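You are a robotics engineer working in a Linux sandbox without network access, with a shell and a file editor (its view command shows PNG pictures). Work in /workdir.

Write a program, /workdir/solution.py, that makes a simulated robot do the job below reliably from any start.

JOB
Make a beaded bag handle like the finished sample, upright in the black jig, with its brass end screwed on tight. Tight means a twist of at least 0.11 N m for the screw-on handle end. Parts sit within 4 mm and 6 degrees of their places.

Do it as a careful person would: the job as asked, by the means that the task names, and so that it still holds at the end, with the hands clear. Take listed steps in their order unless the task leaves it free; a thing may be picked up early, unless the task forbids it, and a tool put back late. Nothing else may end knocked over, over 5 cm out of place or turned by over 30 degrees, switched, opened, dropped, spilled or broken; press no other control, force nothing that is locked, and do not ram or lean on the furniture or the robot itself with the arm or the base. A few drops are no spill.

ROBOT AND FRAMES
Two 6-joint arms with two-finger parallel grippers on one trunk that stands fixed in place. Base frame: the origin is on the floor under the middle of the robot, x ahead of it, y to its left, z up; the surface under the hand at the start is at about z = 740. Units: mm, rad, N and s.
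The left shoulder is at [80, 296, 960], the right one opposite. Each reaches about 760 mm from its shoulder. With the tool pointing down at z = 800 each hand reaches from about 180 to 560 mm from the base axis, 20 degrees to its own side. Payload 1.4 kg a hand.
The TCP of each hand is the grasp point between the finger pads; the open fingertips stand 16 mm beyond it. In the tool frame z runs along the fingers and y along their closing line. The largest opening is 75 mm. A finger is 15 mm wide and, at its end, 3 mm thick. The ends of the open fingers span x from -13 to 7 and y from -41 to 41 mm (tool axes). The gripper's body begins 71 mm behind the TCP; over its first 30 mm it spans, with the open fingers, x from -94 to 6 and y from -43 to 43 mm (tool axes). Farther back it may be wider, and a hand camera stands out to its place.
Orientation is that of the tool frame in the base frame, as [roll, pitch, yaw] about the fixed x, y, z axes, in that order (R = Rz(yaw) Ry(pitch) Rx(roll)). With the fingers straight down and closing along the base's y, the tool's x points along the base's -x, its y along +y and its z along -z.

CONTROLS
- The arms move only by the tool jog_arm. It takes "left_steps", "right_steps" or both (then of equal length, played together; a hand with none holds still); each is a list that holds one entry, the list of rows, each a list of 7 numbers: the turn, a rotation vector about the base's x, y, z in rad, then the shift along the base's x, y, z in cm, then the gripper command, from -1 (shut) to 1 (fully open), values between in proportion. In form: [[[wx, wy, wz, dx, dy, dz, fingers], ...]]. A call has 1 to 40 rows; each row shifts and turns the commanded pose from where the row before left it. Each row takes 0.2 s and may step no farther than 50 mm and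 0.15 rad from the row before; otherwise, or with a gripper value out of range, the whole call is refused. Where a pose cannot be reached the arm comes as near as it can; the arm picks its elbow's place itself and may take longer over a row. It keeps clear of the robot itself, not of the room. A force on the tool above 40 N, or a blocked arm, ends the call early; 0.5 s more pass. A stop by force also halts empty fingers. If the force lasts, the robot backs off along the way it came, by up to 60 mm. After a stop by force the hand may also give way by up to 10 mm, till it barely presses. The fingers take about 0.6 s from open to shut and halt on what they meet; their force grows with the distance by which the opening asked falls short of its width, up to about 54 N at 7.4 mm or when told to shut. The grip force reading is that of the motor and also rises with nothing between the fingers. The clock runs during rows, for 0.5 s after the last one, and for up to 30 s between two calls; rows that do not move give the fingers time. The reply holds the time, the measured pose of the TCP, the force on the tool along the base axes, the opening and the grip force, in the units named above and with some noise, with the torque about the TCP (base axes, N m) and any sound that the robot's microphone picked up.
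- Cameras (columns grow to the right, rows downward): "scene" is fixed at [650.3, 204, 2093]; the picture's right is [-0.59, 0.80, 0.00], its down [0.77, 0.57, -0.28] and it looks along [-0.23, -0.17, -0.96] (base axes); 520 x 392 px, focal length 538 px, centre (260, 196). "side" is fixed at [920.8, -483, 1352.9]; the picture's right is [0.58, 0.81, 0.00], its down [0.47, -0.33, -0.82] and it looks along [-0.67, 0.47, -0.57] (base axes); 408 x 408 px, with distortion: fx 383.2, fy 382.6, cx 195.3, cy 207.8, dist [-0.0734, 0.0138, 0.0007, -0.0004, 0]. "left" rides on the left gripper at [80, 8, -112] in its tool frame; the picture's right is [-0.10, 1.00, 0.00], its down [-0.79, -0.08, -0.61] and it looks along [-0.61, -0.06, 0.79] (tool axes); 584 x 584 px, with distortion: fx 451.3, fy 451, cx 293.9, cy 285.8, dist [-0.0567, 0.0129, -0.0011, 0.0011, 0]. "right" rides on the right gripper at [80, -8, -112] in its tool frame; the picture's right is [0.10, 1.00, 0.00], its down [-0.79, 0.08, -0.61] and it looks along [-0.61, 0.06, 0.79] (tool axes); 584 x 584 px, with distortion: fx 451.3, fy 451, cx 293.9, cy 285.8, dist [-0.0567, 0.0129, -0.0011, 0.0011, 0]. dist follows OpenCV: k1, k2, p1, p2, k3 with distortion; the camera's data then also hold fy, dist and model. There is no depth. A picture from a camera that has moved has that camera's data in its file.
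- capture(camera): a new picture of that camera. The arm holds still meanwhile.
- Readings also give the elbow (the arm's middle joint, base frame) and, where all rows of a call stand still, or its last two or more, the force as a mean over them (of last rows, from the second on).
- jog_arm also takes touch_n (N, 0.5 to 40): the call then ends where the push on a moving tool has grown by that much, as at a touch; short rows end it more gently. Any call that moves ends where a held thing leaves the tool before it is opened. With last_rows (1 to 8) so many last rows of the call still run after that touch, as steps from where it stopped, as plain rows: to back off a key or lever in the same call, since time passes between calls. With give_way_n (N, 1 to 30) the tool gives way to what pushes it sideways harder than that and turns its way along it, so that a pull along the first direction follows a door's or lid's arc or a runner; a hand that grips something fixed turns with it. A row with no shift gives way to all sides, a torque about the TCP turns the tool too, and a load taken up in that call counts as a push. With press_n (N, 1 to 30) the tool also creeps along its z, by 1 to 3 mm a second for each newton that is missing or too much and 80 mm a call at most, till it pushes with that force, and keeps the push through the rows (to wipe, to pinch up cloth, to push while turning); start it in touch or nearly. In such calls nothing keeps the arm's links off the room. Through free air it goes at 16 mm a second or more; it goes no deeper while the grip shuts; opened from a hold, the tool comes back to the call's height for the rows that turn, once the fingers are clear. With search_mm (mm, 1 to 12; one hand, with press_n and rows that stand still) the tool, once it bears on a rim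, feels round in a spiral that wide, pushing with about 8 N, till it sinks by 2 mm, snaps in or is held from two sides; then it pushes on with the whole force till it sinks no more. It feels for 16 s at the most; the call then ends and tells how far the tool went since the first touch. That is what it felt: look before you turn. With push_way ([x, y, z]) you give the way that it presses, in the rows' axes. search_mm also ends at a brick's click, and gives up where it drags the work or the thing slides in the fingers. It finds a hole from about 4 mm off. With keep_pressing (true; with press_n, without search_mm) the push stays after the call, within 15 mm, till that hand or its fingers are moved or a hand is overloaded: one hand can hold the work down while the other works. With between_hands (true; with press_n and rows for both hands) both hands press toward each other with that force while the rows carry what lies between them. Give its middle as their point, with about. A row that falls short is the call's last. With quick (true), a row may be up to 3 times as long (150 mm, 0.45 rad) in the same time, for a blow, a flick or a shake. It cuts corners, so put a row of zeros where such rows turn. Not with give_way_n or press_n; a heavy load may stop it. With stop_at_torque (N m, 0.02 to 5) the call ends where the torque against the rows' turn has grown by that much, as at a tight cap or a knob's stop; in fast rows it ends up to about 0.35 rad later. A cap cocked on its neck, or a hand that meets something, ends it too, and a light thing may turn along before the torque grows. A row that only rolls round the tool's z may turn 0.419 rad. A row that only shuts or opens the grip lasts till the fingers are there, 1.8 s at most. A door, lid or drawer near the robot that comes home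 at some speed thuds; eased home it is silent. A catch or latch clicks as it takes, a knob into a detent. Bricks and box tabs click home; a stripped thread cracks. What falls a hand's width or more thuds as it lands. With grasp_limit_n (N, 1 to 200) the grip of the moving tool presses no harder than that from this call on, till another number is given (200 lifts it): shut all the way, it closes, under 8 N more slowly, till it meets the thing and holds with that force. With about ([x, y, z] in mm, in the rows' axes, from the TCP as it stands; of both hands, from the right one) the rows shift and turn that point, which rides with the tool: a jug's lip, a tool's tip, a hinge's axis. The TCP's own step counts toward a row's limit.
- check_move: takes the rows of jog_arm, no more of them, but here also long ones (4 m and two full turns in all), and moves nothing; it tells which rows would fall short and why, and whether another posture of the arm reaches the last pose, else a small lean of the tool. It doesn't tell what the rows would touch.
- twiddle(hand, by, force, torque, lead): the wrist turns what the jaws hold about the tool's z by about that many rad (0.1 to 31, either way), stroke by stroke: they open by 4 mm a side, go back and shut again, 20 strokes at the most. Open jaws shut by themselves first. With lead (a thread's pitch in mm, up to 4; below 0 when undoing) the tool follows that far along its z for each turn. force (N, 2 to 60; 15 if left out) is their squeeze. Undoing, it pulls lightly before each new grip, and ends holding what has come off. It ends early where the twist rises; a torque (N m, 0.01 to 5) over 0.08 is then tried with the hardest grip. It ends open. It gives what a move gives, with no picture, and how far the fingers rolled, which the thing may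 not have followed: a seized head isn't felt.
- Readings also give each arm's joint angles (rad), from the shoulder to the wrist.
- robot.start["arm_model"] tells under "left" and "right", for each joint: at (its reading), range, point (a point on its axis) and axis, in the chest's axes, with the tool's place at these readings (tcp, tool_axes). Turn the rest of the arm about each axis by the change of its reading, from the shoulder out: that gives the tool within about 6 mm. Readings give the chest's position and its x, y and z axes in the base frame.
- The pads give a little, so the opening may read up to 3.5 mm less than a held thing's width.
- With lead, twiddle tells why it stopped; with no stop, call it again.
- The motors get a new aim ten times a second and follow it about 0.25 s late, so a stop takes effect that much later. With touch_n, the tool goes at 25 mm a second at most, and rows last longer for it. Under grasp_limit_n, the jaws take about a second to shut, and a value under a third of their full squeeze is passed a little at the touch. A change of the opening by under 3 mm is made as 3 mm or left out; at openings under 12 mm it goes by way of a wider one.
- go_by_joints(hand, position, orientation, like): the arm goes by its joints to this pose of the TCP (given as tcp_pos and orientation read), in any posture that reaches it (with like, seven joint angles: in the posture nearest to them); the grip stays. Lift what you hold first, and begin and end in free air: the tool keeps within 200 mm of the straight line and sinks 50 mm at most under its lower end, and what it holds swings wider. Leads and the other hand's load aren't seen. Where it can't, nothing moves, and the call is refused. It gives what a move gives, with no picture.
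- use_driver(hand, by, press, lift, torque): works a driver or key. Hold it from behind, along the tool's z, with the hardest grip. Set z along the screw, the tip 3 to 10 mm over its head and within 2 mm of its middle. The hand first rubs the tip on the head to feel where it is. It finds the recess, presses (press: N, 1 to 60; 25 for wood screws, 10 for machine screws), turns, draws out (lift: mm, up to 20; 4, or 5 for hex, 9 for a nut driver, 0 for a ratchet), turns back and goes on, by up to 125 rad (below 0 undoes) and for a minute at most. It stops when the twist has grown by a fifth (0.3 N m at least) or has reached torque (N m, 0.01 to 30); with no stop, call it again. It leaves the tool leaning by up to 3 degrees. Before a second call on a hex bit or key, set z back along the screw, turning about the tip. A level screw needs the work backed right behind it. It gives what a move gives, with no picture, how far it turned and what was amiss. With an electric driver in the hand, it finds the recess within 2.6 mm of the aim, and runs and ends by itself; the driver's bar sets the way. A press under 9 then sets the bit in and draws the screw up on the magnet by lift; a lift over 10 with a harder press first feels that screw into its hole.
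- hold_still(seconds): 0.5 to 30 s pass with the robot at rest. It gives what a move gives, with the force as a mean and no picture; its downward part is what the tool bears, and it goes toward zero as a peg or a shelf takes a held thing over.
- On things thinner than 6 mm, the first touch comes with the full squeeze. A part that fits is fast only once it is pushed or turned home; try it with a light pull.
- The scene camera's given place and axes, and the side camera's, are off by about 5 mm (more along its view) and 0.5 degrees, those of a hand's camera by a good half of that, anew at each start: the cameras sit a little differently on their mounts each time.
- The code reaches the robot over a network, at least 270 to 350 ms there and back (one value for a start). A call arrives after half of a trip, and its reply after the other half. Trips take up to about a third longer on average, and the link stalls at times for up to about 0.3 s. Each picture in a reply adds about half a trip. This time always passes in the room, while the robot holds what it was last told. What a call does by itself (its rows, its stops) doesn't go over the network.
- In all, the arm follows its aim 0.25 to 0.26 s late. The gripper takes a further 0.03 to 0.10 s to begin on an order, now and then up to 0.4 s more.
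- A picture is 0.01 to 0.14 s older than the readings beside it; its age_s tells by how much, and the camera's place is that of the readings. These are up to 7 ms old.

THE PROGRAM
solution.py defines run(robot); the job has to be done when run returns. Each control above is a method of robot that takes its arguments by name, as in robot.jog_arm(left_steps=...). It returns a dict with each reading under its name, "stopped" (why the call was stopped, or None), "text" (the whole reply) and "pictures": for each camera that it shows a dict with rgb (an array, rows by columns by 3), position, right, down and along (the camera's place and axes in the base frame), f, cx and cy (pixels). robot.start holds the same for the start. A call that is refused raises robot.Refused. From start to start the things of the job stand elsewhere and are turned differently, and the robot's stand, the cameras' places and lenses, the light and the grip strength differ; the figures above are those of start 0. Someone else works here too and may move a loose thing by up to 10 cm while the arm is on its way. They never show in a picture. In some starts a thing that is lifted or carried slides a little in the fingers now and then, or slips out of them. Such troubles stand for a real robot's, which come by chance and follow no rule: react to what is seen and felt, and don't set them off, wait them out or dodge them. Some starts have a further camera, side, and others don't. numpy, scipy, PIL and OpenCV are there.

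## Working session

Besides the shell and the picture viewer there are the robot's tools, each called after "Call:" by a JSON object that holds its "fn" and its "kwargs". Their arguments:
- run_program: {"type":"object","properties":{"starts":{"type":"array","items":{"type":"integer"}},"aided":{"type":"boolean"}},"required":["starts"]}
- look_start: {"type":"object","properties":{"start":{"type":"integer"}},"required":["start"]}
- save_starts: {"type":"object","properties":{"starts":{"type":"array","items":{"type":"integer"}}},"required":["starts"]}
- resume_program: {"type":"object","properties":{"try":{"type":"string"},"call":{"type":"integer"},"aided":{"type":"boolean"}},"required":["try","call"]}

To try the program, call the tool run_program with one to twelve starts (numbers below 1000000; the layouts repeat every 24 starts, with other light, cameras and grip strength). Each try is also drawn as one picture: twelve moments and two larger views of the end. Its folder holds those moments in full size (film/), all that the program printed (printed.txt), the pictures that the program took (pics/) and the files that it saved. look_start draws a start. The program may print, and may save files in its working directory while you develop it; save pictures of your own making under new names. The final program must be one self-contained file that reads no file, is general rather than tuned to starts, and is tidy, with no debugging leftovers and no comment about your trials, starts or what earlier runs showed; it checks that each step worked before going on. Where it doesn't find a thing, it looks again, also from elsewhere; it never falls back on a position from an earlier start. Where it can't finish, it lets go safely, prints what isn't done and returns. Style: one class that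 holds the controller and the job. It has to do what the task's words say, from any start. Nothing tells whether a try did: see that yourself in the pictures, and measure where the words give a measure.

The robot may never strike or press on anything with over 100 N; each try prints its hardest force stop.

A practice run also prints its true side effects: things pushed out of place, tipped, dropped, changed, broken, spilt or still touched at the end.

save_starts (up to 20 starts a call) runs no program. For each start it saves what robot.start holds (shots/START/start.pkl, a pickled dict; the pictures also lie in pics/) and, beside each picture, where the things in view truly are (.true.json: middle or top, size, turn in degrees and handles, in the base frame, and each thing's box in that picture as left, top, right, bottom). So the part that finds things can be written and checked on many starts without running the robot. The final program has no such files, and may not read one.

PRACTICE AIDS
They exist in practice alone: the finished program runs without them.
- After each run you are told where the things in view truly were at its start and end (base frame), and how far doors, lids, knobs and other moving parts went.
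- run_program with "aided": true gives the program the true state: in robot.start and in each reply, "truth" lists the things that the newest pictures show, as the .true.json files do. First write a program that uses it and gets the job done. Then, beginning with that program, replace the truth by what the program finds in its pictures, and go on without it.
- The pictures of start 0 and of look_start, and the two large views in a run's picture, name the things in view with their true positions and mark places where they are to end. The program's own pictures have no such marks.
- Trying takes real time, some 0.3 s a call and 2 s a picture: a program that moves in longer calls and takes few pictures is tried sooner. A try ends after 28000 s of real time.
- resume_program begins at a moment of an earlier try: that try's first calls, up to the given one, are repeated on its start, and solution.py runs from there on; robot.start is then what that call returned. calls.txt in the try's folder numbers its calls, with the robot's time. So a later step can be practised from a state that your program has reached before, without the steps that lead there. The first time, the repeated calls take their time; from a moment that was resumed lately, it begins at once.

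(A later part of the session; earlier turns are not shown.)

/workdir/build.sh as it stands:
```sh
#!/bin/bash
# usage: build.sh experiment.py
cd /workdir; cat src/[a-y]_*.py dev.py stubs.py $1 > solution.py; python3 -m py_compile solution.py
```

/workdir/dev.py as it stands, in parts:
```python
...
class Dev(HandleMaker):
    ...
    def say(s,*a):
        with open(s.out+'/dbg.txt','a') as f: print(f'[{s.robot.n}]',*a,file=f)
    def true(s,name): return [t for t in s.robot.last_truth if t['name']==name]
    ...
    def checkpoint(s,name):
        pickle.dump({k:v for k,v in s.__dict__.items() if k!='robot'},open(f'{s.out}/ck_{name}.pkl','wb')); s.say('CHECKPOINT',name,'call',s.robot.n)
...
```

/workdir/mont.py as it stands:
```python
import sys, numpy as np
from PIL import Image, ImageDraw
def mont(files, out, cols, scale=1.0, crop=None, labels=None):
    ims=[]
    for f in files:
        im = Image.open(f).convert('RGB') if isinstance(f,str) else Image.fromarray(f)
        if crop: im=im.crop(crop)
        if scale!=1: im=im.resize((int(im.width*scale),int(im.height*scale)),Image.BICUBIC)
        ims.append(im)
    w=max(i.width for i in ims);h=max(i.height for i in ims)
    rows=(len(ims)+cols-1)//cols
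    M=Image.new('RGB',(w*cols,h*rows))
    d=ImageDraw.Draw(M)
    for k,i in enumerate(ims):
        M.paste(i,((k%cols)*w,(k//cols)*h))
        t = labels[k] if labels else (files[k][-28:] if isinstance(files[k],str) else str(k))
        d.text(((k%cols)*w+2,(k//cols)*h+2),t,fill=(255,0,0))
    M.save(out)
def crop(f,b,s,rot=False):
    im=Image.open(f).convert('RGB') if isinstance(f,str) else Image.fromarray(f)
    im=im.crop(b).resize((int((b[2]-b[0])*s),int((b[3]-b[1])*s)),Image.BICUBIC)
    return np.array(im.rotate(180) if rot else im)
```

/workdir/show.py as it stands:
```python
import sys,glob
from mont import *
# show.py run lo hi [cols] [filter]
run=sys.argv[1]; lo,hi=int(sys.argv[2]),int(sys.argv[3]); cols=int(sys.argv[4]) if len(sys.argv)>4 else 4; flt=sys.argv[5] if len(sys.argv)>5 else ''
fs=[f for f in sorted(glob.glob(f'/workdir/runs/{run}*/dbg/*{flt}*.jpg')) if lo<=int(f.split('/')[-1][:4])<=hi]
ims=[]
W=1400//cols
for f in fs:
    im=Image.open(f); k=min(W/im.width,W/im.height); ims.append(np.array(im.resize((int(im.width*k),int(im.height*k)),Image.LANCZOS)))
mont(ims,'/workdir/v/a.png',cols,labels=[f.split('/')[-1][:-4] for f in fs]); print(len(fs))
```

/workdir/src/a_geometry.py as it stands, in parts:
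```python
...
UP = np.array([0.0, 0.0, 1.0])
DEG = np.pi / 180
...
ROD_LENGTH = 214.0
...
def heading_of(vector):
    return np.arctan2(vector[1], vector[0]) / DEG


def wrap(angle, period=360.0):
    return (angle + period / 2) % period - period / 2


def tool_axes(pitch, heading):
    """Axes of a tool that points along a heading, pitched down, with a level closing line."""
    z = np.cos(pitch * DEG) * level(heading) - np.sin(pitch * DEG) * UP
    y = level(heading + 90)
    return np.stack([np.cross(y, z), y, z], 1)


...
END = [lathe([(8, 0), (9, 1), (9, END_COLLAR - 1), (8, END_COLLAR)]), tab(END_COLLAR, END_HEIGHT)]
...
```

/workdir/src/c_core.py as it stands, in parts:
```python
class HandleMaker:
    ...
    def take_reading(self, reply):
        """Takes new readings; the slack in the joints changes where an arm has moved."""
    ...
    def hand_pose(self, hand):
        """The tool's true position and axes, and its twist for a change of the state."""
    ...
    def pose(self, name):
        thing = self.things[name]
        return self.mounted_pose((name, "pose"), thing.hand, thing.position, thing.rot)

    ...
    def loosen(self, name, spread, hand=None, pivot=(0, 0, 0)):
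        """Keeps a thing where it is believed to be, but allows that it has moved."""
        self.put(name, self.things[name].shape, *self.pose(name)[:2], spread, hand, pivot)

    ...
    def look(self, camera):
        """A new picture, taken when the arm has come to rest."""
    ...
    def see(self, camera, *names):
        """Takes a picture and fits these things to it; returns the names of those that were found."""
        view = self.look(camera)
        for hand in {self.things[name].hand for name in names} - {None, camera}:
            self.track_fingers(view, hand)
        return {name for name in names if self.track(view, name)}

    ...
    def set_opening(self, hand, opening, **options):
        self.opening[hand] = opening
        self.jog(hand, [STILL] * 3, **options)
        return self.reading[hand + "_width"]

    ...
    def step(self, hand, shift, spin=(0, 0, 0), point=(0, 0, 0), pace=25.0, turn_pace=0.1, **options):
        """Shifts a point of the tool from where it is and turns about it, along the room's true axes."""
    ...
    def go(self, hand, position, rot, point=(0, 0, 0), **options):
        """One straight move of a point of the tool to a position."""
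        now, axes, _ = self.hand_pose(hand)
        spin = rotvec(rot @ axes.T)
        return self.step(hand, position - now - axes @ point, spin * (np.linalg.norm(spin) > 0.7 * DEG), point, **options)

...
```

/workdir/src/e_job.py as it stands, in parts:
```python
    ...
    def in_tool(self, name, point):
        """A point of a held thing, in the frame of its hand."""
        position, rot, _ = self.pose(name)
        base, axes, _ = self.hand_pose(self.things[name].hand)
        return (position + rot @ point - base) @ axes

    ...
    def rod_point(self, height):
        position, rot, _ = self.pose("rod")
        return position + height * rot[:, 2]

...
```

Call:
{"fn": "resume_program", "kwargs": {"try": "016_start9", "call": 377, "aided": true}}

```text
start 9: the program ran to its end; ended at 644 s after 54 calls; force stops 0; side effects: handle end is still touched; picture: runs/017_start9/film.png
truly, at the start (base frame, mm): handle rod middle [380.0, -251.0, 766.0], turned -159.0 degrees; small round bead middle [515.0, 281.0, 759.0], turned -59.0 degrees; drum bead middle [407.0, 344.0, 757.0], turned -59.0 degrees; round bead middle [595.0, 264.0, 760.0], turned -59.0 degrees; barrel bead middle [492.0, 203.0, 760.0], turned -59.0 degrees; large round bead middle [538.0, 359.0, 763.0], turned -59.0 degrees; barrel bead middle [459.0, 375.0, 760.0], turned -59.0 degrees; round bead middle [436.0, 297.0, 760.0], turned -59.0 degrees; drum bead middle [543.0, 234.0, 757.0], turned -59.0 degrees; small round bead middle [510.0, 406.0, 759.0], turned -59.0 degrees; screw-on handle end middle [509.0, -168.0, 759.0], turned -82.0 degrees; rod rest middle [377.0, -244.0, 755.0], turned -69.0 degrees; bicone bead middle [487.0, 328.0, 760.0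], turned -59.0 degrees; disc bead middle [464.0, 250.0, 755.0], turned -59.0 degrees; bead board middle [501.0, 304.0, 748.0], turned -59.0 degrees
truly, at the end (base frame, mm): handle rod middle [550.0, 0.0, 859.0], turned 88.0 degrees; small round bead middle [550.0, -1.0, 793.0], turned -61.0 degrees; drum bead middle [549.0, 0.0, 809.0], turned -103.0 degrees; round bead middle [550.0, 0.0, 827.0], turned -76.0 degrees; barrel bead middle [550.0, 0.0, 847.0], turned -81.0 degrees; large round bead middle [550.0, 0.0, 869.0], turned -101.0 degrees; barrel bead middle [551.0, 0.0, 892.0], turned -102.0 degrees; round bead middle [551.0, 0.0, 912.0], turned -93.0 degrees; drum bead middle [550.0, 1.0, 930.0], turned -86.0 degrees; small round bead middle [550.0, 0.0, 946.0], turned -102.0 degrees; screw-on handle end middle [551.0, 1.0, 979.0], turned -104.0 degrees; disc bead middle [462.0, 250.0, 755.0], turned -59.0 degrees; bicone bead middle [486.0, 328.0, 760.0], turned -59.0 degrees; bead board middle [500.0, 304.0, 748.0], turned -59.0 degrees; sample handle middle [810.0, -130.0, 874.0], turned -90.0 degrees; rod rest middle [377.0, -244.0, 755.0], turned -69.0 degrees
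```

```bash
cd /workdir && grep -vE "track (left|right) (rod|right fin|left fin)" runs/017_start9/dbg.txt | cut -c1-215 | tail -62; python3 show.py 017 30 54 6 end
```

```text
[6]   track right end 0.85 (0.84 n=87) px [1.58 0.17] pos [ 508.25 -169.09  740.05] d [-0.16  0.49  0.03] z [0.05 0.21] yaw 8.0
[7] jog right n=3 [0. 0. 0.] -> [ 447.94 -148.3   836.71] pitch 55.2 head -13.8 F [-0.8, 0.0, 0.5] T [-0.02, -0.01, 0.03] w 44.0 0.0  
[8] jog right n=9 [ 52.77 -25.23  -2.54] -> [ 501.58 -168.63  828.71] pitch 37.7 head 8.2 F [0.3, -0.5, -0.1] T [0.0, 0.02, 0.0] w 44.0 0.1  
[9]   track right end 0.90 (0.89 n=117) px [-4.82 -2.09] pos [ 508.43 -169.59  740.03] d [ 0.19 -0.5  -0.02] z [0.05 0.29] yaw 7.9
[10] jog right n=6 [ -0.57  -3.18 -31.23] -> [ 501.07 -170.79  797.34] pitch 37.6 head 8.2 F [1.0, 1.0, 1.3] T [0.0, 0.03, -0.05] w 44.0 0.1  
[11]   track right end 0.93 (0.90 n=125) px [-0.32 -2.83] pos [ 508.79 -169.48  740.  ] d [ 0.36  0.11 -0.03] z [0.06 0.3 ] yaw 8.0
[12] jog right n=2 [  0.69   0.23 -14.55] -> [ 501.01 -170.96  781.82] pitch 37.8 head 8.2 F [-0.7, -0.1, 0.5] T [-0.01, 0.04, -0.01] w 44.0 0.0  
[13]   track right end 0.92 (0.92 n=124) px [ 1.52 -0.53] pos [ 508.75 -169.38  740.  ] d [-0.04  0.11  0.  ] z [0.08 0.31] yaw 8.0
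[14] jog right n=2 [ 2.05  2.72 -7.86] -> [ 503.38 -170.66  775.79] pitch 37.7 head 8.1 F [-0.7, -0.3, 2.4] T [-0.05, 0.14, -0.02] w 44.0 0.0  
[15] jog right n=2 [-3.48 -0.38 -4.45] -> [ 503.23 -170.49  775.48] pitch 37.6 head 8.2 F [-1.1, -1.7, 8.8] T [-0.23, 1.54, 0.05] w 44.0 0.1  
[16] jog right n=2 [-1.4   0.12 -2.62] -> [ 503.32 -170.6   775.28] pitch 37.6 head 8.1 F [-1.7, -1.5, 12.4] T [-0.36, 2.23, 0.06] w 44.0 0.0  
[17] jog right n=2 [-1.48  0.22 -2.45] -> [ 503.3  -170.12  774.99] pitch 37.5 head 8.1 F [-1.3, -1.3, 15.4] T [-0.43, 2.68, 0.06] w 44.0 0.1  
[18] jog right n=2 [-1.48 -0.14 -2.18] -> [ 503.03 -169.88  775.64] pitch 37.1 head 8.3 F [-0.9, -0.2, 15.8] T [-0.5, 2.91, 0.05] w 44.0 0.0  
[19] jog right n=3 [0. 0. 0.] -> [ 502.96 -169.84  776.22] pitch 36.8 head 8.3 F [-1.8, -1.4, 17.3] T [-0.53, 3.13, 0.2] w 23.0 35.0 {'grasp_limit_n': 40} 
[20] jog right n=7 [ 2.76  0.96 19.41] -> [ 499.21 -170.78  778.22] pitch 37.3 head 8.2 F [0.3, -0.6, 0.2] T [0.01, 0.01, 0.03] w 23.0 35.7  
[21] jog right n=7 [-0.18 -0.06 59.96] -> [ 494.91 -171.83  835.57] pitch 38.1 head 8.1 F [0.9, -1.1, -0.7] T [-0.01, -0.05, 0.0] w 23.0 35.4  
[21] pick True
[22]   track right end 0.99 (0.99 n=104) px [ 0.86 -6.25] pos [ 499.4  -171.42  797.28] d [-0.46  0.04 -1.95] z [1.42 0.61] yaw 7.5
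[22] END est [ 499.4  -171.42  797.28] tilt [1.42 0.61] yaw 97.5 | true ([500.0, -169.0, 816.0], [796.0, 836.0], 1, -82.0, {}) rod ([550.0, 0.0, 859.0], 0, 91.0) tip [548.08   0.12 966.79]
[23] jog right n=26 [ 50.13 168.05 187.99] -> [ 548.4    -5.38 1027.02] pitch 37.9 head 76.0 F [-7.3, -3.3, -3.3] T [0.0, -0.03, -0.04] w 23.0 35.5  
[23] True
[24]   track right end 0.90 (0.90 n=102) px [-0.17  0.82] pos [549.69   0.15 988.77] d [0.22 0.96 0.  ] z [-0.25 -1.26] yaw 76.7
[24] {'end'}
[25] jog left n=12 [  64.59 -132.9     7.3 ] -> [ 392.64  172.82 1005.56] pitch 52.2 head -49.7 F [-0.8, 0.5, -1.1] T [-0.01, -0.01, 0.01] w 37.5 0.0  
[25] True
[26]   track right end 0.92 (0.91 n=103) px [ 0.05 -0.02] pos [549.98   0.45 989.75] d [-0.03 -0.08  0.02] z [-0.43 -1.3 ] yaw 77.0
[27]   track left end 0.97 (0.97 n=65) px [ 0.01 -0.79] pos [548.55   0.8  988.92] d [-0.17  0.08 -0.2 ] z [0.12 0.08] yaw 76.5
[28] jog right n=2 [ 1.66 -4.77  3.14] -> [ 547.2    -5.97 1024.06] pitch 38.0 head 76.0 F [6.8, 2.8, 2.1] T [-0.03, 0.05, -0.03] w 23.0 35.2  
[29]   track right end 0.94 (0.95 n=104) px [ 0.01 -0.01] pos [548.42  -0.59 985.73] d [ 0.01  0.01 -0.02] z [ 0.05 -0.26] yaw 76.6
[30]   track left end 0.98 (0.98 n=66) px [ 0.21 -0.34] pos [547.78  -0.19 984.52] d [ 0.01  0.27 -0.15] z [0.3  0.13] yaw 76.6
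[31] jog right n=2 [  2.07  -1.68 -11.64] -> [ 549.03   -8.54 1010.3 ] pitch 38.1 head 75.9 F [5.2, 1.8, 2.1] T [-0.01, 0.0, -0.01] w 23.0 35.2  
[32]   track right end 0.89 (0.90 n=104) px [0.02 0.  ] pos [550.04  -3.23 971.93] d [ 0.01 -0.01 -0.  ] z [0.43 0.15] yaw 76.5
[33]   track left end 0.97 (0.97 n=64) px [-0.09  0.16] pos [550.41  -3.38 971.68] d [ 0.05 -0.19  0.05] z [0.42 0.32] yaw 76.3
[34] jog right n=2 [-1.38  2.84 -0.65] -> [ 549.42   -8.76 1010.82] pitch 38.0 head 75.8 F [1.7, 0.2, 1.1] T [-0.04, 0.02, 0.02] w 23.0 34.9  
[35]   track right end 0.88 (0.88 n=104) px [ 0.02 -0.01] pos [550.57  -3.46 972.46] d [ 0.01  0.01 -0.01] z [0.24 0.11] yaw 76.2
[36]   track left end 0.97 (0.97 n=64) px [-0.   -0.04] pos [550.62  -3.38 972.52] d [-0.04  0.05 -0.02] z [0.23 0.22] yaw 76.2
[37] jog right n=2 [-0.8   1.42  0.01] -> [ 549.6    -8.17 1011.11] pitch 38.0 head 75.8 F [1.9, 0.3, 0.3] T [0.0, 0.01, 0.05] w 23.0 35.2  
[38]   track right end 0.86 (0.86 n=104) px [ 0.01 -0.01] pos [550.79  -2.88 972.76] d [ 0.01  0.01 -0.01] z [0.19 0.14] yaw 76.2
[39]   track left end 0.95 (0.94 n=65) px [-0.01  0.09] pos [550.43  -2.85 972.65] d [ 0.01 -0.05  0.03] z [0.26 0.2 ] yaw 76.1
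[40] jog right n=2 [-0.67  0.95  0.01] -> [ 548.51   -7.24 1011.15] pitch 37.9 head 75.9 F [1.7, -0.1, 0.8] T [0.02, 0.01, -0.03] w 23.0 35.9  
[41]   track right end 0.88 (0.88 n=104) px [ 0.01 -0.02] pos [549.74  -1.87 972.81] d [ 0.01 -0.   -0.  ] z [0.12 0.05] yaw 76.2
[42]   track left end 1.00 (1.00 n=65) px [ 0.02 -0.11] pos [549.93  -1.67 972.67] d [ 0.02  0.01 -0.05] z [0.11 0.13] yaw 76.1
[42] END est [549.96  -1.72 972.7 ] tilt [0.11 0.13] yaw 166.1 | true ([550.0, 0.0, 991.0], [971.0, 1011.0], 1, -15.0, {}) rod ([550.0, 0.0, 859.0], 0, 91.0) tip [549.72  -1.98 966.97]
[42] CHECKPOINT hover call 42
[43] jog right n=8 [  0.03   0.01 -12.75] -> [549.28  -6.64 999.88] pitch 37.8 head 75.8 F [-1.3, 0.0, -2.4] T [0.09, -0.04, 0.01] w 23.0 35.0  
[44]   track right end 0.76 (0.75 n=104) px [-0.  0.] pos [550.55  -1.28 961.54] d [-0.    0.01 -0.  ] z [0.07 0.08] yaw 76.0
[45]   track left end 0.86 (0.86 n=65) px [ 0.16 -0.24] pos [550.75  -0.82 961.6 ] d [ 0.05  0.16 -0.16] z [-0.01  0.07] yaw 76.1
[45] END est [550.74  -0.83 961.59] tilt [-0.    0.07] yaw 166.1 | true ([551.0, 1.0, 980.0], [960.0, 999.0], 1, -15.0, {}) rod ([550.0, 0.0, 859.0], 1, 90.0) tip [549.64  -1.98 966.97]
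[45] CHECKPOINT down call 45
[46] jog right n=10 [-3.32  1.18  1.23] -> [546.29  -5.68 999.87] pitch 37.8 head 46.3 F [1.1, 1.6, 0.0] T [-0.01, -0.01, 0.02] w 23.0 35.6  
[47]   track right end 0.90 (0.90 n=104) px [ 0.03 -0.01] pos [550.21  -1.76 961.52] d [-0.    0.01 -0.  ] z [-0.12  0.25] yaw 46.6
[48]   track left end 0.94 (0.94 n=64) px [-0.1  -0.29] pos [550.49  -1.05 961.48] d [-0.33  0.25 -0.15] z [-0.12  0.22] yaw 46.6
[48] END est [550.47  -1.06 961.46] tilt [-0.11  0.22] yaw 136.6 | true ([551.0, 0.0, 979.0], [960.0, 999.0], 0, -44.0, {}) rod ([550.0, 0.0, 859.0], 0, 88.0) tip [549.5   -2.02 966.97]
[49] jog right n=10 [-1.2   3.43 -8.35] -> [545.59  -2.87 999.37] pitch 38.0 head 15.9 F [0.4, 0.6, 0.5] T [-0.05, 0.08, 0.04] w 23.0 35.4  
[50]   track right end 0.97 (0.97 n=104) px [ 0.03 -0.01] pos [550.93  -1.74 961.01] d [ 0.01  0.01 -0.  ] z [0.03 0.64] yaw 16.2
[51]   track left end 0.89 (0.91 n=65) px [-0.19 -0.32] pos [550.52  -1.52 961.32] d [-0.46  0.32 -0.17] z [0.06 0.65] yaw 16.2
[51] END est [550.54  -1.5  961.34] tilt [0.06 0.64] yaw 106.2 | true ([551.0, 1.0, 979.0], [960.0, 999.0], 0, -74.0, {}) rod ([551.0, 0.0, 859.0], 1, 88.0) tip [549.45  -2.02 966.95]
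[52] jog right n=10 [-0.78  3.26 -5.39] -> [544.72   0.56 999.59] pitch 37.7 head -14.0 F [-1.1, -2.1, -0.9] T [0.0, 0.02, 0.04] w 23.0 35.3  
[53]   track right end 0.96 (0.96 n=104) px [ 0.02 -0.01] pos [550.05  -1.29 961.24] d [ 0.01 -0.   -0.  ] z [0.07 0.75] yaw -13.7
[54]   track left end 0.92 (0.93 n=60) px [ 0.27 -0.07] pos [549.83  -1.35 961.3 ] d [0.05 0.34 0.04] z [0.04 0.66] yaw -13.7
[54] END est [549.85  -1.33 961.31] tilt [0.04 0.66] yaw 76.3 | true ([551.0, 1.0, 979.0], [960.0, 999.0], 0, -104.0, {}) rod ([550.0, 0.0, 859.0], 0, 88.0) tip [549.43  -1.87 966.96]
[54] CHECKPOINT turned call 54
17
```

View /workdir/v/a.png

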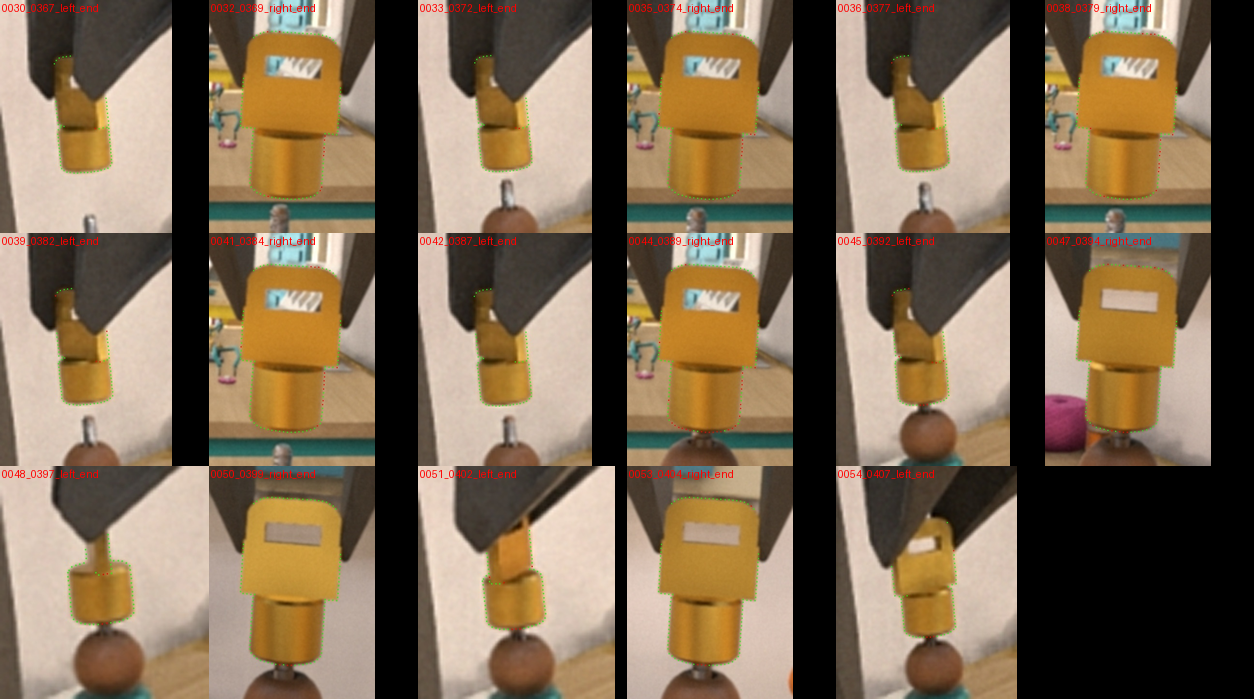

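```bash
cd /workdir && cat > x10.py <<'E'
RESUME='017_start9/ck_turned.pkl'
EN='screw-on handle end'
def tell(s):
    t=s.true(EN); r=s.true('handle rod'); p,R,_=s.pose('end')
    s.say('END est',p-s.rod_point(ROD_LENGTH),'tilt',R[:2,2]/DEG,'yaw %.1f'%heading_of(R[:,1]),'| true',t and (t[0]['centre'],t[0]['foot_top_z'][0],t[0]['tilt'],t[0]['yaw']),'rod',r and (r[0]['centre'],r[0]['tilt'],r[0]['yaw']))
def experiment(s):
    sights=[("right", "rod",'end'), ("left", "rod",'end')]
    for i in range(20):
        s.set_opening('right',44)
        s.loosen('end',[1,1,0.5,1,1,3])
        for x in sights: s.see(*x)
        tell(s); s.checkpoint(f's{i}')
        p,R,_=s.pose('end'); h=70+wrap(heading_of(R[:,0])-70,90)
        now=heading_of(s.hand_pose('right')[1][:,1])-90
        pt=np.array([0,0,9.])
        s.go('right',p+27*UP,tool_axes(32,h),pt)
        for k in range(3):
            for x in sights: s.see(*x)
            p,R,_=s.pose('end'); b,A,_=s.hand_pose('right'); miss=p+27*UP-b-A@pt
            if np.hypot(*miss[:2])<1.2 and abs(miss[2])<2.5: break
            s.step('right',0.9*miss)
        s.set_opening('right',0,grasp_limit_n=40)
        s.loosen('end',[1,1,0.5,1,1,3],'right')
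        halt=s.step('right',-1.0*UP,-90*DEG*UP,s.in_tool('end',np.zeros(3)),turn_pace=0.08,stop_at_torque=0.2)
        s.say('STROKE',i,halt,s.reading['right_torque'])
        if halt: s.say(s.reading['text']); break
    for x in sights: s.see(*x)
    tell(s); s.checkpoint('last')
E
./build.sh x10.py
```

```text
(no output)
```

Call:
{"fn": "resume_program", "kwargs": {"try": "017_start9", "call": 54, "aided": true}}

```text
start 9: the program ran to its end; ended at 229 s after 75 calls; force stops 0; side effects: none; picture: runs/018_start9/film.png
truly, at the start (base frame, mm): handle rod middle [380.0, -251.0, 766.0], turned -159.0 degrees; small round bead middle [515.0, 281.0, 759.0], turned -59.0 degrees; drum bead middle [407.0, 344.0, 757.0], turned -59.0 degrees; round bead middle [595.0, 264.0, 760.0], turned -59.0 degrees; barrel bead middle [492.0, 203.0, 760.0], turned -59.0 degrees; large round bead middle [538.0, 359.0, 763.0], turned -59.0 degrees; barrel bead middle [459.0, 375.0, 760.0], turned -59.0 degrees; round bead middle [436.0, 297.0, 760.0], turned -59.0 degrees; drum bead middle [543.0, 234.0, 757.0], turned -59.0 degrees; small round bead middle [510.0, 406.0, 759.0], turned -59.0 degrees; screw-on handle end middle [509.0, -168.0, 759.0], turned -82.0 degrees; rod rest middle [377.0, -244.0, 755.0], turned -69.0 degrees; bicone bead middle [487.0, 328.0, 760.0], turned -59.0 degrees; disc bead middle [464.0, 250.0, 755.0], turned -59.0 degrees; bead board middle [501.0, 304.0, 748.0], turned -59.0 degrees
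truly, at the end (base frame, mm): handle rod middle [550.0, -1.0, 859.0], turned 90.0 degrees; small round bead middle [515.0, 281.0, 759.0], turned -59.0 degrees; drum bead middle [407.0, 344.0, 757.0], turned -59.0 degrees; round bead middle [595.0, 264.0, 760.0], turned -59.0 degrees; barrel bead middle [492.0, 203.0, 760.0], turned -59.0 degrees; large round bead middle [538.0, 359.0, 763.0], turned -59.0 degrees; barrel bead middle [459.0, 375.0, 760.0], turned -59.0 degrees; round bead middle [436.0, 297.0, 760.0], turned -59.0 degrees; drum bead middle [543.0, 234.0, 757.0], turned -59.0 degrees; small round bead middle [510.0, 406.0, 759.0], turned -59.0 degrees; screw-on handle end middle [509.0, -168.0, 759.0], turned -82.0 degrees; disc bead middle [464.0, 250.0, 755.0], turned -59.0 degrees; bead board middle [501.0, 304.0, 748.0], turned -59.0 degrees; sample handle middle [810.0, -130.0, 874.0], turned -90.0 degrees; bicone bead middle [487.0, 328.0, 760.0], turned -59.0 degrees; sample sign middle [816.0, -280.0, 780.0], turned -90.0 degrees
```

```bash
cd /workdir && tail -2 runs/017_start9/calls.txt | cut -c1-150
```

```text
430 642.8 s capture
431 643.5 s capture
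```

Call:
{"fn": "resume_program", "kwargs": {"try": "017_start9", "call": 431, "aided": true}}

```text
start 9: the program ran to its end; ended at 1042 s after 208 calls; force stops 0; side effects: handle end is still touched; picture: runs/019_start9/film.png
truly, at the start (base frame, mm): handle rod middle [380.0, -251.0, 766.0], turned -159.0 degrees; small round bead middle [515.0, 281.0, 759.0], turned -59.0 degrees; drum bead middle [407.0, 344.0, 757.0], turned -59.0 degrees; round bead middle [595.0, 264.0, 760.0], turned -59.0 degrees; barrel bead middle [492.0, 203.0, 760.0], turned -59.0 degrees; large round bead middle [538.0, 359.0, 763.0], turned -59.0 degrees; barrel bead middle [459.0, 375.0, 760.0], turned -59.0 degrees; round bead middle [436.0, 297.0, 760.0], turned -59.0 degrees; drum bead middle [543.0, 234.0, 757.0], turned -59.0 degrees; small round bead middle [510.0, 406.0, 759.0], turned -59.0 degrees; screw-on handle end middle [509.0, -168.0, 759.0], turned -82.0 degrees; rod rest middle [377.0, -244.0, 755.0], turned -69.0 degrees; bicone bead middle [487.0, 328.0, 760.0], turned -59.0 degrees; disc bead middle [464.0, 250.0, 755.0], turned -59.0 degrees; bead board middle [501.0, 304.0, 748.0], turned -59.0 degrees
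truly, at the end (base frame, mm): handle rod middle [550.0, -1.0, 859.0], turned 88.0 degrees; small round bead middle [550.0, -1.0, 793.0], turned -61.0 degrees; drum bead middle [549.0, -1.0, 809.0], turned -104.0 degrees; round bead middle [550.0, 0.0, 827.0], turned -77.0 degrees; barrel bead middle [549.0, 0.0, 847.0], turned -81.0 degrees; large round bead middle [549.0, -1.0, 870.0], turned -102.0 degrees; barrel bead middle [549.0, -1.0, 892.0], turned -103.0 degrees; round bead middle [549.0, 0.0, 912.0], turned -94.0 degrees; drum bead middle [549.0, 0.0, 930.0], turned -86.0 degrees; small round bead middle [549.0, 0.0, 946.0], turned -103.0 degrees; screw-on handle end middle [549.0, 0.0, 975.0], turned -97.0 degrees; disc bead middle [462.0, 250.0, 755.0], turned -59.0 degrees; bicone bead middle [486.0, 328.0, 760.0], turned -59.0 degrees; bead board middle [500.0, 304.0, 748.0], turned -59.0 degrees; sample handle middle [810.0, -130.0, 874.0], turned -90.0 degrees; rod rest middle [377.0, -244.0, 755.0], turned -69.0 degrees
```

```bash
cd /workdir && grep -E "END|STROKE|stop_at|heard" runs/019_start9/dbg.txt | sed -e 's/jog right//' -e "s/{'stop_at_torque': 0.2}//" | cut -c1-175 | grep -v STROKE; grep -A25 "STROKE.*stopped" runs/019_start9/dbg.txt | grep -iE "stop|torque" | cut -c1-300; ls runs/019_start9
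```

```text
[3] END est [-0.49 -0.6  -5.13] tilt [0.05 0.14] yaw 76.0 | true ([550.0, -1.0, 979.0], 960.0, 0, -104.0) rod ([550.0, -1.0, 859.0], 0, 88.0)
[11]  n=24 [-9.96 12.16 -5.8 ] -> [540.47  -2.85 990.17] pitch 32.2 head -13.6 F [-1.5, -1.7, -1.1] T [-0.01, 0.0, 0.04] w 3.1 35.9  
[14] END est [ 0.18 -0.93 -5.61] tilt [-0.06  0.08] yaw -13.8 | true ([550.0, -1.0, 979.0], 960.0, 0, 166.0) rod ([550.0, -1.0, 859.0], 0, 88.0)
[22]  n=24 [-8.58 11.37 -5.84] -> [541.83  -2.61 988.73] pitch 32.5 head -13.6 F [-0.6, -2.5, 0.7] T [0.07, -0.07, 0.03] w 23.0 33.8  
[25] END est [ 0.76 -1.19 -6.08] tilt [0.07 0.09] yaw -104.9 | true ([550.0, -1.0, 979.0], 959.0, 0, 77.0) rod ([550.0, -1.0, 859.0], 0, 88.0)
[37]  n=24 [ -6.96  13.53 -15.57] -> [540.34   0.48 994.34] pitch 31.9 head -14.6 F [-1.5, -1.2, 0.0] T [-0.02, 0.08, 0.05] w 3.1 36.4  
[40] END est [ 0.85 -0.69 -7.21] tilt [0.06 0.2 ] yaw 165.5 | true ([550.0, 0.0, 979.0], 959.0, 0, -14.0) rod ([550.0, 0.0, 859.0], 0, 88.0)
[48]  n=24 [-8.04 11.15 -7.49] -> [542.78  -3.26 990.88] pitch 32.1 head -13.9 F [-0.6, -1.7, -0.2] T [-0.01, 0.14, 0.04] w 23.0 34.7  
[51] END est [ 1.26 -1.56 -7.31] tilt [-0.03  0.21] yaw 75.8 | true ([550.0, -1.0, 978.0], 959.0, 0, -104.0) rod ([550.0, -1.0, 859.0], 0, 88.0)
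[56]  n=24 [-7.61 13.47 -7.55] -> [541.69  -0.6  989.81] pitch 32.0 head -14.0 F [-1.6, -2.8, 0.2] T [0.04, 0.01, 0.0] w 3.1 35.8  
[59] END est [ 0.66 -0.8  -6.98] tilt [0.31 0.04] yaw -13.9 | true ([550.0, -1.0, 978.0], 959.0, 0, 166.0) rod ([550.0, -1.0, 859.0], 0, 88.0)
[64]  n=24 [-8.51 12.06 -7.19] -> [542.66  -1.38 991.58] pitch 32.0 head -13.7 F [-1.1, -1.1, -0.5] T [-0.01, 0.02, 0.03] w 23.0 34.8  
[67] END est [ 0.85 -1.05 -7.78] tilt [ 0.16 -0.03] yaw -104.0 | true ([550.0, -1.0, 978.0], 959.0, 0, 76.0) rod ([550.0, -1.0, 859.0], 0, 88.0)
[72]  n=24 [-7.71 12.98 -7.41] -> [541.93  -0.85 990.18] pitch 32.2 head -13.6 F [-1.4, -0.5, -0.2] T [0.01, 0.02, 0.06] w 3.1 36.4  
[75] END est [ 0.74 -1.12 -7.65] tilt [0.13 0.5 ] yaw 167.1 | true ([550.0, -1.0, 978.0], 958.0, 0, -13.0) rod ([550.0, -1.0, 859.0], 0, 88.0)
[83]  n=24 [ -6.93  13.42 -13.8 ] -> [542.48  -1.43 991.64] pitch 32.0 head -12.6 F [0.0, -1.4, 0.1] T [-0.05, 0.06, 0.02] w 23.0 34.4  
[86] END est [ 0.92 -1.21 -7.84] tilt [0.26 0.07] yaw 76.9 | true ([550.0, -1.0, 978.0], 958.0, 0, -103.0) rod ([550.0, -1.0, 859.0], 0, 88.0)
[91]  n=24 [-8.58 11.19 -7.  ] -> [542.45  -1.97 989.19] pitch 32.4 head -13.0 F [-1.9, -2.2, -0.4] T [0.0, 0.0, 0.05] w 3.1 36.5  
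[94] END est [ 0.89 -1.4  -8.12] tilt [0.44 0.13] yaw -12.9 | true ([550.0, -1.0, 977.0], 958.0, 0, 167.0) rod ([550.0, -1.0, 859.0], 0, 88.0)
[102]  n=24 [-7.26 12.51 -4.87] -> [542.48  -1.03 986.7 ] pitch 32.4 head -12.4 F [1.9, 1.6, -0.1] T [0.06, 0.09, 0.02] w 23.0 34.7  
[105] END est [ 0.62 -1.08 -7.79] tilt [ 0.89 -0.1 ] yaw -102.9 | true ([550.0, -1.0, 977.0], 958.0, 0, 77.0) rod ([550.0, -1.0, 859.0], 0, 88.0)
[113]  n=24 [ -6.57  12.58 -13.72] -> [542.93  -2.31 992.86] pitch 31.5 head -12.8 F [-0.6, -1.7, 0.0] T [-0.03, 0.1, 0.06] w 3.1 36.4  
[116] END est [  1.14  -1.88 -11.07] tilt [0.9  0.77] yaw 168.5 | true ([550.0, -1.0, 977.0], 958.0, 0, -13.0) rod ([550.0, -1.0, 859.0], 0, 88.0)
[121]  n=24 [-9.37 11.82 -6.65] -> [541.53  -2.8  988.39] pitch 31.9 head -11.1 F [-0.5, -1.2, 0.5] T [0.04, -0.02, 0.04] w 23.0 34.4  
[124] END est [ 0.26 -0.94 -9.09] tilt [0.81 0.01] yaw 78.1 | true ([550.0, -1.0, 977.0], 957.0, 0, -102.0) rod ([550.0, -1.0, 859.0], 0, 88.0)
[132]  n=24 [-9.05 12.14 -6.6 ] -> [541.62  -2.12 989.13] pitch 32.1 head -11.7 F [-0.4, -1.9, 0.7] T [-0.01, 0.05, 0.04] w 3.1 35.9  
[135] END est [ 0.58 -1.23 -8.93] tilt [0.3  0.95] yaw -9.9 | true ([550.0, -1.0, 977.0], 957.0, 0, 169.0) rod ([550.0, -1.0, 859.0], 0, 88.0)
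[146]  n=24 [-8.56 12.71 -5.9 ] -> [541.77  -2.65 989.2 ] pitch 32.4 head -9.2 F [-1.3, -0.8, 0.9] T [-0.01, 0.19, 0.03] w 23.2 35.6  
[149] END est [  1.72  -2.78 -10.83] tilt [0.48 0.14] yaw -100.5 | true ([550.0, -1.0, 977.0], 957.0, 0, 79.0) rod ([550.0, -1.0, 859.0], 0, 88.0)
[154]  n=24 [-9.01 10.84 -6.26] -> [542.47  -3.1  988.79] pitch 32.4 head -9.9 F [1.0, 0.5, 0.9] T [0.02, 0.04, 0.07] w 3.1 36.2  
[157] END est [ 0.54 -1.76 -9.75] tilt [0.26 1.26] yaw 172.2 | true ([550.0, -1.0, 976.0], 957.0, 0, -10.0) rod ([550.0, -1.0, 859.0], 0, 88.0)
[165]  n=24 [-7.77 11.05 -5.19] -> [542.29  -3.55 987.65] pitch 32.1 head -7.2 F [-0.7, -1.3, 0.1] T [0.03, -0.02, 0.06] w 23.2 35.0  
[168] END est [ 1.03 -2.4  -9.69] tilt [0.52 0.1 ] yaw 81.2 | true ([550.0, -1.0, 976.0], 957.0, 0, -99.0) rod ([550.0, -1.0, 859.0], 0, 88.0)
[176]  n=24 [ -7.39  11.52 -12.51] -> [542.67  -3.21 988.98] pitch 32.4 head -8.4 F [-2.4, -0.9, -0.1] T [0.0, 0.08, 0.07] w 3.1 36.5  
[179] END est [ 0.77 -2.08 -9.78] tilt [ 0.13 -0.01] yaw -8.6 | true ([550.0, -1.0, 976.0], 956.0, 0, 172.0) rod ([550.0, -1.0, 859.0], 0, 88.0)
[187]  n=24 [ -7.13  14.03 -12.02] -> [541.58  -2.29 987.66] pitch 32.4 head -8.3 F [-2.2, -0.7, 1.3] T [-0.03, 0.16, 0.07] w 23.0 34.5  
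[190] END est [ 1.   -1.86 -9.96] tilt [0.86 0.03] yaw -98.1 | true ([550.0, -1.0, 976.0], 956.0, 0, 83.0) rod ([550.0, -1.0, 859.0], 0, 88.0)
[195]  n=24 [-7.82  9.35 -5.51] -> [543.75  -4.48 985.82] pitch 31.9 head -7.8 F [-1.8, -0.7, 0.9] T [0.0, 0.05, 0.04] w 3.1 36.7  
[198] END est [ 1.22 -2.41 -9.73] tilt [ 0.05 -0.  ] yaw 172.2 | true ([550.0, -1.0, 976.0], 956.0, 0, -7.0) rod ([550.0, -1.0, 859.0], 0, 88.0)
[206]  n=24 [-8.14 12.1  -3.38] -> [541.58  -2.73 985.37] pitch 32.2 head -7.5 F [-1.2, -1.2, 0.7] T [0.02, 0.08, 0.01] w 23.0 34.7  
[208] END est [ 0.17 -1.18 -9.42] tilt [ 1.6  -0.01] yaw 82.7 | true ([549.0, 0.0, 975.0], 956.0, 0, -97.0) rod ([550.0, -1.0, 859.0], 0, 88.0)
calls.txt
ck_last.pkl
ck_s0.pkl
ck_s1.pkl
ck_s10.pkl
ck_s11.pkl
ck_s12.pkl
ck_s13.pkl
ck_s14.pkl
ck_s15.pkl
ck_s16.pkl
ck_s17.pkl
ck_s18.pkl
ck_s19.pkl
ck_s2.pkl
ck_s3.pkl
ck_s4.pkl
ck_s5.pkl
ck_s6.pkl
ck_s7.pkl
ck_s8.pkl
ck_s9.pkl
dbg
dbg.txt
film
film.png
log.pkl
pics
printed.txt
solution.py
```

```bash
cd /workdir && python3 - <<'E'
t=open('x10.py').read()
t=t.replace("017_start9/ck_turned.pkl","019_start9/ck_last.pkl").replace("range(20)","range(9)")
a=t.index("        halt=s.step"); b=t.index("    for x in sights: s.see(*x)\n    tell(s); s.checkpoint('last')")
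t=t[:a]+'''        s.checkpoint(f'g{i}')
        for k in range(6):
            halt=s.step('right',0*UP,-15*DEG*UP,s.in_tool('end',np.zeros(3)),turn_pace=0.05,stop_at_torque=0.25)
            s.take_reading(s.robot.hold_still(seconds=1.0)); s.look('left'); e=s.true(EN)[0]
            s.say('STROKE',i,k,'head %.1f'%(heading_of(s.hand_pose('right')[1][:,1])-90),e['yaw'],e['foot_top_z'][0],s.true('handle rod')[0]['yaw'],s.reading['right_torque'],s.reading.get('right_mean force'),s.reading.get('heard'),halt)
            if halt: break
        if halt: s.say([k for k in s.reading]); break
'''+t[b:]
open('x11.py','w').write(t)
E
./build.sh x11.py; tail -1 runs/019_start9/calls.txt
```

```text
639 1041.6 s capture
```

Call:
{"fn": "resume_program", "kwargs": {"try": "019_start9", "call": 639, "aided": true}}

```text
start 9: the program ran to its end; ended at 1227 s after 108 calls; force stops 0; side effects: handle end is still touched; picture: runs/020_start9/film.png
truly, at the start (base frame, mm): handle rod middle [380.0, -251.0, 766.0], turned -159.0 degrees; small round bead middle [515.0, 281.0, 759.0], turned -59.0 degrees; drum bead middle [407.0, 344.0, 757.0], turned -59.0 degrees; round bead middle [595.0, 264.0, 760.0], turned -59.0 degrees; barrel bead middle [492.0, 203.0, 760.0], turned -59.0 degrees; large round bead middle [538.0, 359.0, 763.0], turned -59.0 degrees; barrel bead middle [459.0, 375.0, 760.0], turned -59.0 degrees; round bead middle [436.0, 297.0, 760.0], turned -59.0 degrees; drum bead middle [543.0, 234.0, 757.0], turned -59.0 degrees; small round bead middle [510.0, 406.0, 759.0], turned -59.0 degrees; screw-on handle end middle [509.0, -168.0, 759.0], turned -82.0 degrees; rod rest middle [377.0, -244.0, 755.0], turned -69.0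 degrees; bicone bead middle [487.0, 328.0, 760.0], turned -59.0 degrees; disc bead middle [464.0, 250.0, 755.0], turned -59.0 degrees; bead board middle [501.0, 304.0, 748.0], turned -59.0 degrees
truly, at the end (base frame, mm): handle rod middle [550.0, 2.0, 859.0], turned 88.0 degrees; small round bead middle [550.0, 1.0, 793.0], turned -62.0 degrees; drum bead middle [549.0, 1.0, 809.0], turned -103.0 degrees; round bead middle [549.0, 2.0, 827.0], turned -77.0 degrees; barrel bead middle [549.0, 2.0, 847.0], turned -81.0 degrees; large round bead middle [549.0, 2.0, 870.0], turned -102.0 degrees; barrel bead middle [549.0, 2.0, 892.0], turned -103.0 degrees; round bead middle [549.0, 3.0, 912.0], turned -95.0 degrees; drum bead middle [549.0, 4.0, 930.0], turned -87.0 degrees; small round bead middle [549.0, 4.0, 946.0], turned -105.0 degrees; screw-on handle end middle [549.0, 4.0, 975.0], turned -74.0 degrees; disc bead middle [462.0, 250.0, 755.0], turned -59.0 degrees; bicone bead middle [486.0, 328.0, 760.0], turned -59.0 degrees; bead board middle [500.0, 304.0, 748.0], turned -59.0 degrees; sample handle middle [810.0, -130.0, 874.0], turned -90.0 degrees; rod rest middle [377.0, -244.0, 755.0], turned -69.0 degrees
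```

```bash
cd /workdir && grep -E "STROKE" runs/020_start9/dbg.txt | cut -c1-260 | tail -20; tail -12 runs/020_start9/dbg.txt | cut -c1-420 | grep -v track; cat runs/020_start9/printed.txt | head
```

```text
[22] STROKE 0 3 head 21.8 -158.0 956.0 88.0 [-0.04, 0.08, 0.06] [-1.35, -0.97, 1.06] None None
[25] STROKE 0 4 head 6.7 -173.0 956.0 88.0 [-0.04, 0.08, 0.06] [-1.46, -1.24, 0.67] None None
[28] STROKE 0 5 head -8.3 172.0 956.0 88.0 [-0.01, 0.0, 0.06] [-1.31, -1.16, 0.29] None None
[41] STROKE 1 0 head 67.0 157.0 956.0 88.0 [0.0, 0.06, 0.04] [1.71, 0.29, 0.54] None None
[44] STROKE 1 1 head 52.0 142.0 956.0 88.0 [-0.04, 0.03, 0.05] [1.79, 0.81, 0.37] None None
[47] STROKE 1 2 head 36.9 127.0 955.0 88.0 [-0.05, 0.04, 0.03] [0.97, 0.54, 0.88] None None
[50] STROKE 1 3 head 22.1 112.0 955.0 88.0 [-0.01, -0.01, 0.04] [-0.93, -1.01, 0.09] None None
[53] STROKE 1 4 head 7.1 97.0 955.0 88.0 [0.0, -0.03, 0.06] [-1.0, -1.3, 0.06] None None
[56] STROKE 1 5 head -7.5 83.0 955.0 88.0 [0.01, 0.02, 0.01] [-1.13, -1.32, 0.17] None None
[69] STROKE 2 0 head 66.5 67.0 955.0 88.0 [0.01, 0.06, 0.06] [1.39, 0.31, 0.85] None None
[72] STROKE 2 1 head 51.5 52.0 955.0 88.0 [-0.07, 0.08, 0.02] [1.14, 0.04, 1.42] None None
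[75] STROKE 2 2 head 36.7 37.0 955.0 88.0 [-0.07, 0.08, 0.03] [0.97, 0.44, 0.9] None None
[78] STROKE 2 3 head 21.6 22.0 955.0 88.0 [-0.04, 0.02, 0.06] [-0.89, -0.71, 0.84] None None
[81] STROKE 2 4 head 6.9 7.0 955.0 88.0 [-0.01, 0.05, 0.03] [-1.5, -1.35, 0.43] None None
[84] STROKE 2 5 head -8.0 -8.0 955.0 88.0 [-0.05, 0.07, 0.05] [-1.59, -1.52, 0.06] None None
[94] STROKE 3 0 head 68.7 -22.0 955.0 88.0 [0.0, 0.04, 0.11] [1.82, 0.33, 0.04] None None
[97] STROKE 3 1 head 53.9 -36.0 955.0 88.0 [0.0, 0.04, 0.14] [1.62, 0.6, 0.31] None None
[100] STROKE 3 2 head 39.1 -51.0 955.0 88.0 [0.04, -0.11, 0.21] [0.51, -0.24, -0.95] None None
[103] STROKE 3 3 head 24.6 -64.0 955.0 88.0 [-0.02, -0.01, 0.32] [-0.87, -1.2, 0.02] None None
[106] STROKE 3 4 head 12.8 -74.0 955.0 88.0 [-0.08, 0.0, 0.07] [0.36, 0.4, 0.31] None stopped in row 8 (right hand): the torque grew by the amount asked; the commanded pose is now the measured one
[101] jog right n=10 [-0.16  2.58 -6.68] -> [542.17  -4.2  987.05] pitch 32.1 head 24.9 F [-0.4, -1.6, -0.6] T [-0.02, -0.01, 0.37] w 23.0 34.8 {'stop_at_torque': 0.25} 
[103] STROKE 3 3 head 24.6 -64.0 955.0 88.0 [-0.02, -0.01, 0.32] [-0.87, -1.2, 0.02] None None
[104] jog right n=10 [-0.39  2.27 -1.96] -> [542.37  -0.57 987.74] pitch 32.5 head 13.0 F [2.0, 0.8, 1.6] T [-0.05, 0.1, 0.05] w 23.2 35.5 {'stop_at_torque': 0.25} stopped in row 8 (right hand): the torque grew by the amount asked; the commanded pose is now the measured one
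[106] STROKE 3 4 head 12.8 -74.0 955.0 88.0 [-0.08, 0.0, 0.07] [0.36, 0.4, 0.31] None stopped in row 8 (right hand): the torque grew by the amount asked; the commanded pose is now the measured one
[106] ['stopped', 'text', 'time_s', 'left_tcp_pos', 'left_orientation', 'left_force', 'left_mean force', 'left_torque', 'left_width', 'left_gripper_force', 'left_joint angles', 'left_elbow', 'right_tcp_pos', 'right_orientation', 'right_force', 'right_mean force', 'right_torque', 'right_width', 'right_gripper_force', 'right_joint angles', 'right_elbow', 'chest position', 'chest axes', 'truth', 'pictures']
[108] END est [  0.18   3.04 -11.56] tilt [0.5  1.24] yaw 103.0 | true ([549.0, 4.0, 975.0], 955.0, 1, -74.0) rod ([550.0, 2.0, 859.0], 1, 88.0)
[108] CHECKPOINT last call 108
```

View /workdir/runs/020_start9/film.png

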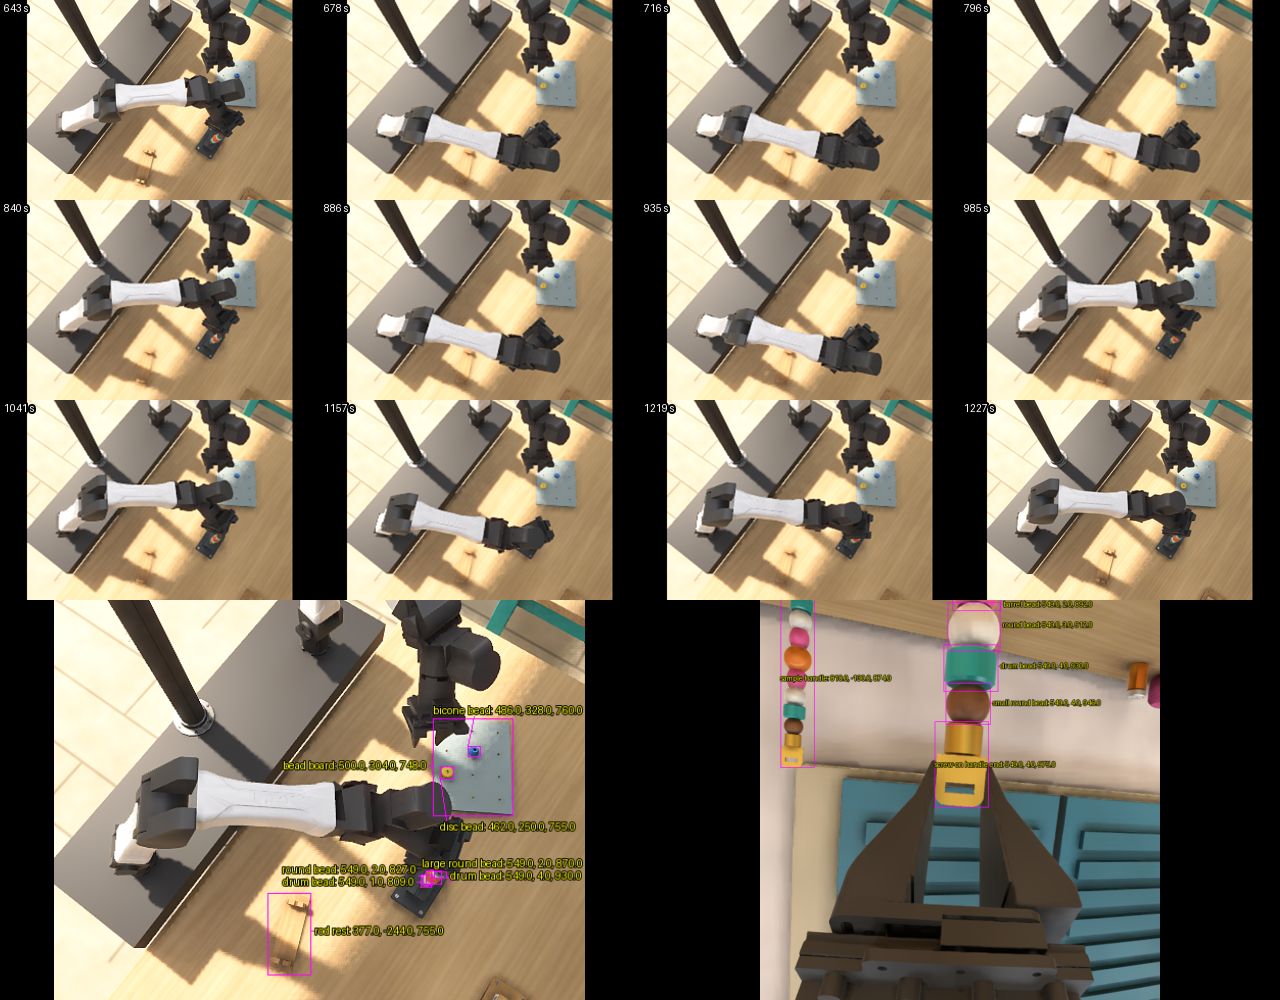

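```bash
cd /workdir
cat > x12.py <<'E'
RESUME='020_start9/ck_last.pkl'
EN='screw-on handle end'
def experiment(s):
    for k in range(5):
        halt=s.step('right',0*UP,-6*DEG*UP,s.in_tool('end',np.zeros(3)),turn_pace=0.05); T=s.reading['right_torque']; h=s.reading.get('heard')
        s.look('left'); e=s.true(EN)[0]
        s.say('STROKE',k,'head %.1f'%(heading_of(s.hand_pose('right')[1][:,1])-90),e['yaw'],s.true('handle rod')[0]['yaw'],T,s.reading['right_width'],h,halt)
E
./build.sh x12.py; tail -1 runs/020_start9/calls.txt
```

```text
747 1227.1 s capture
```

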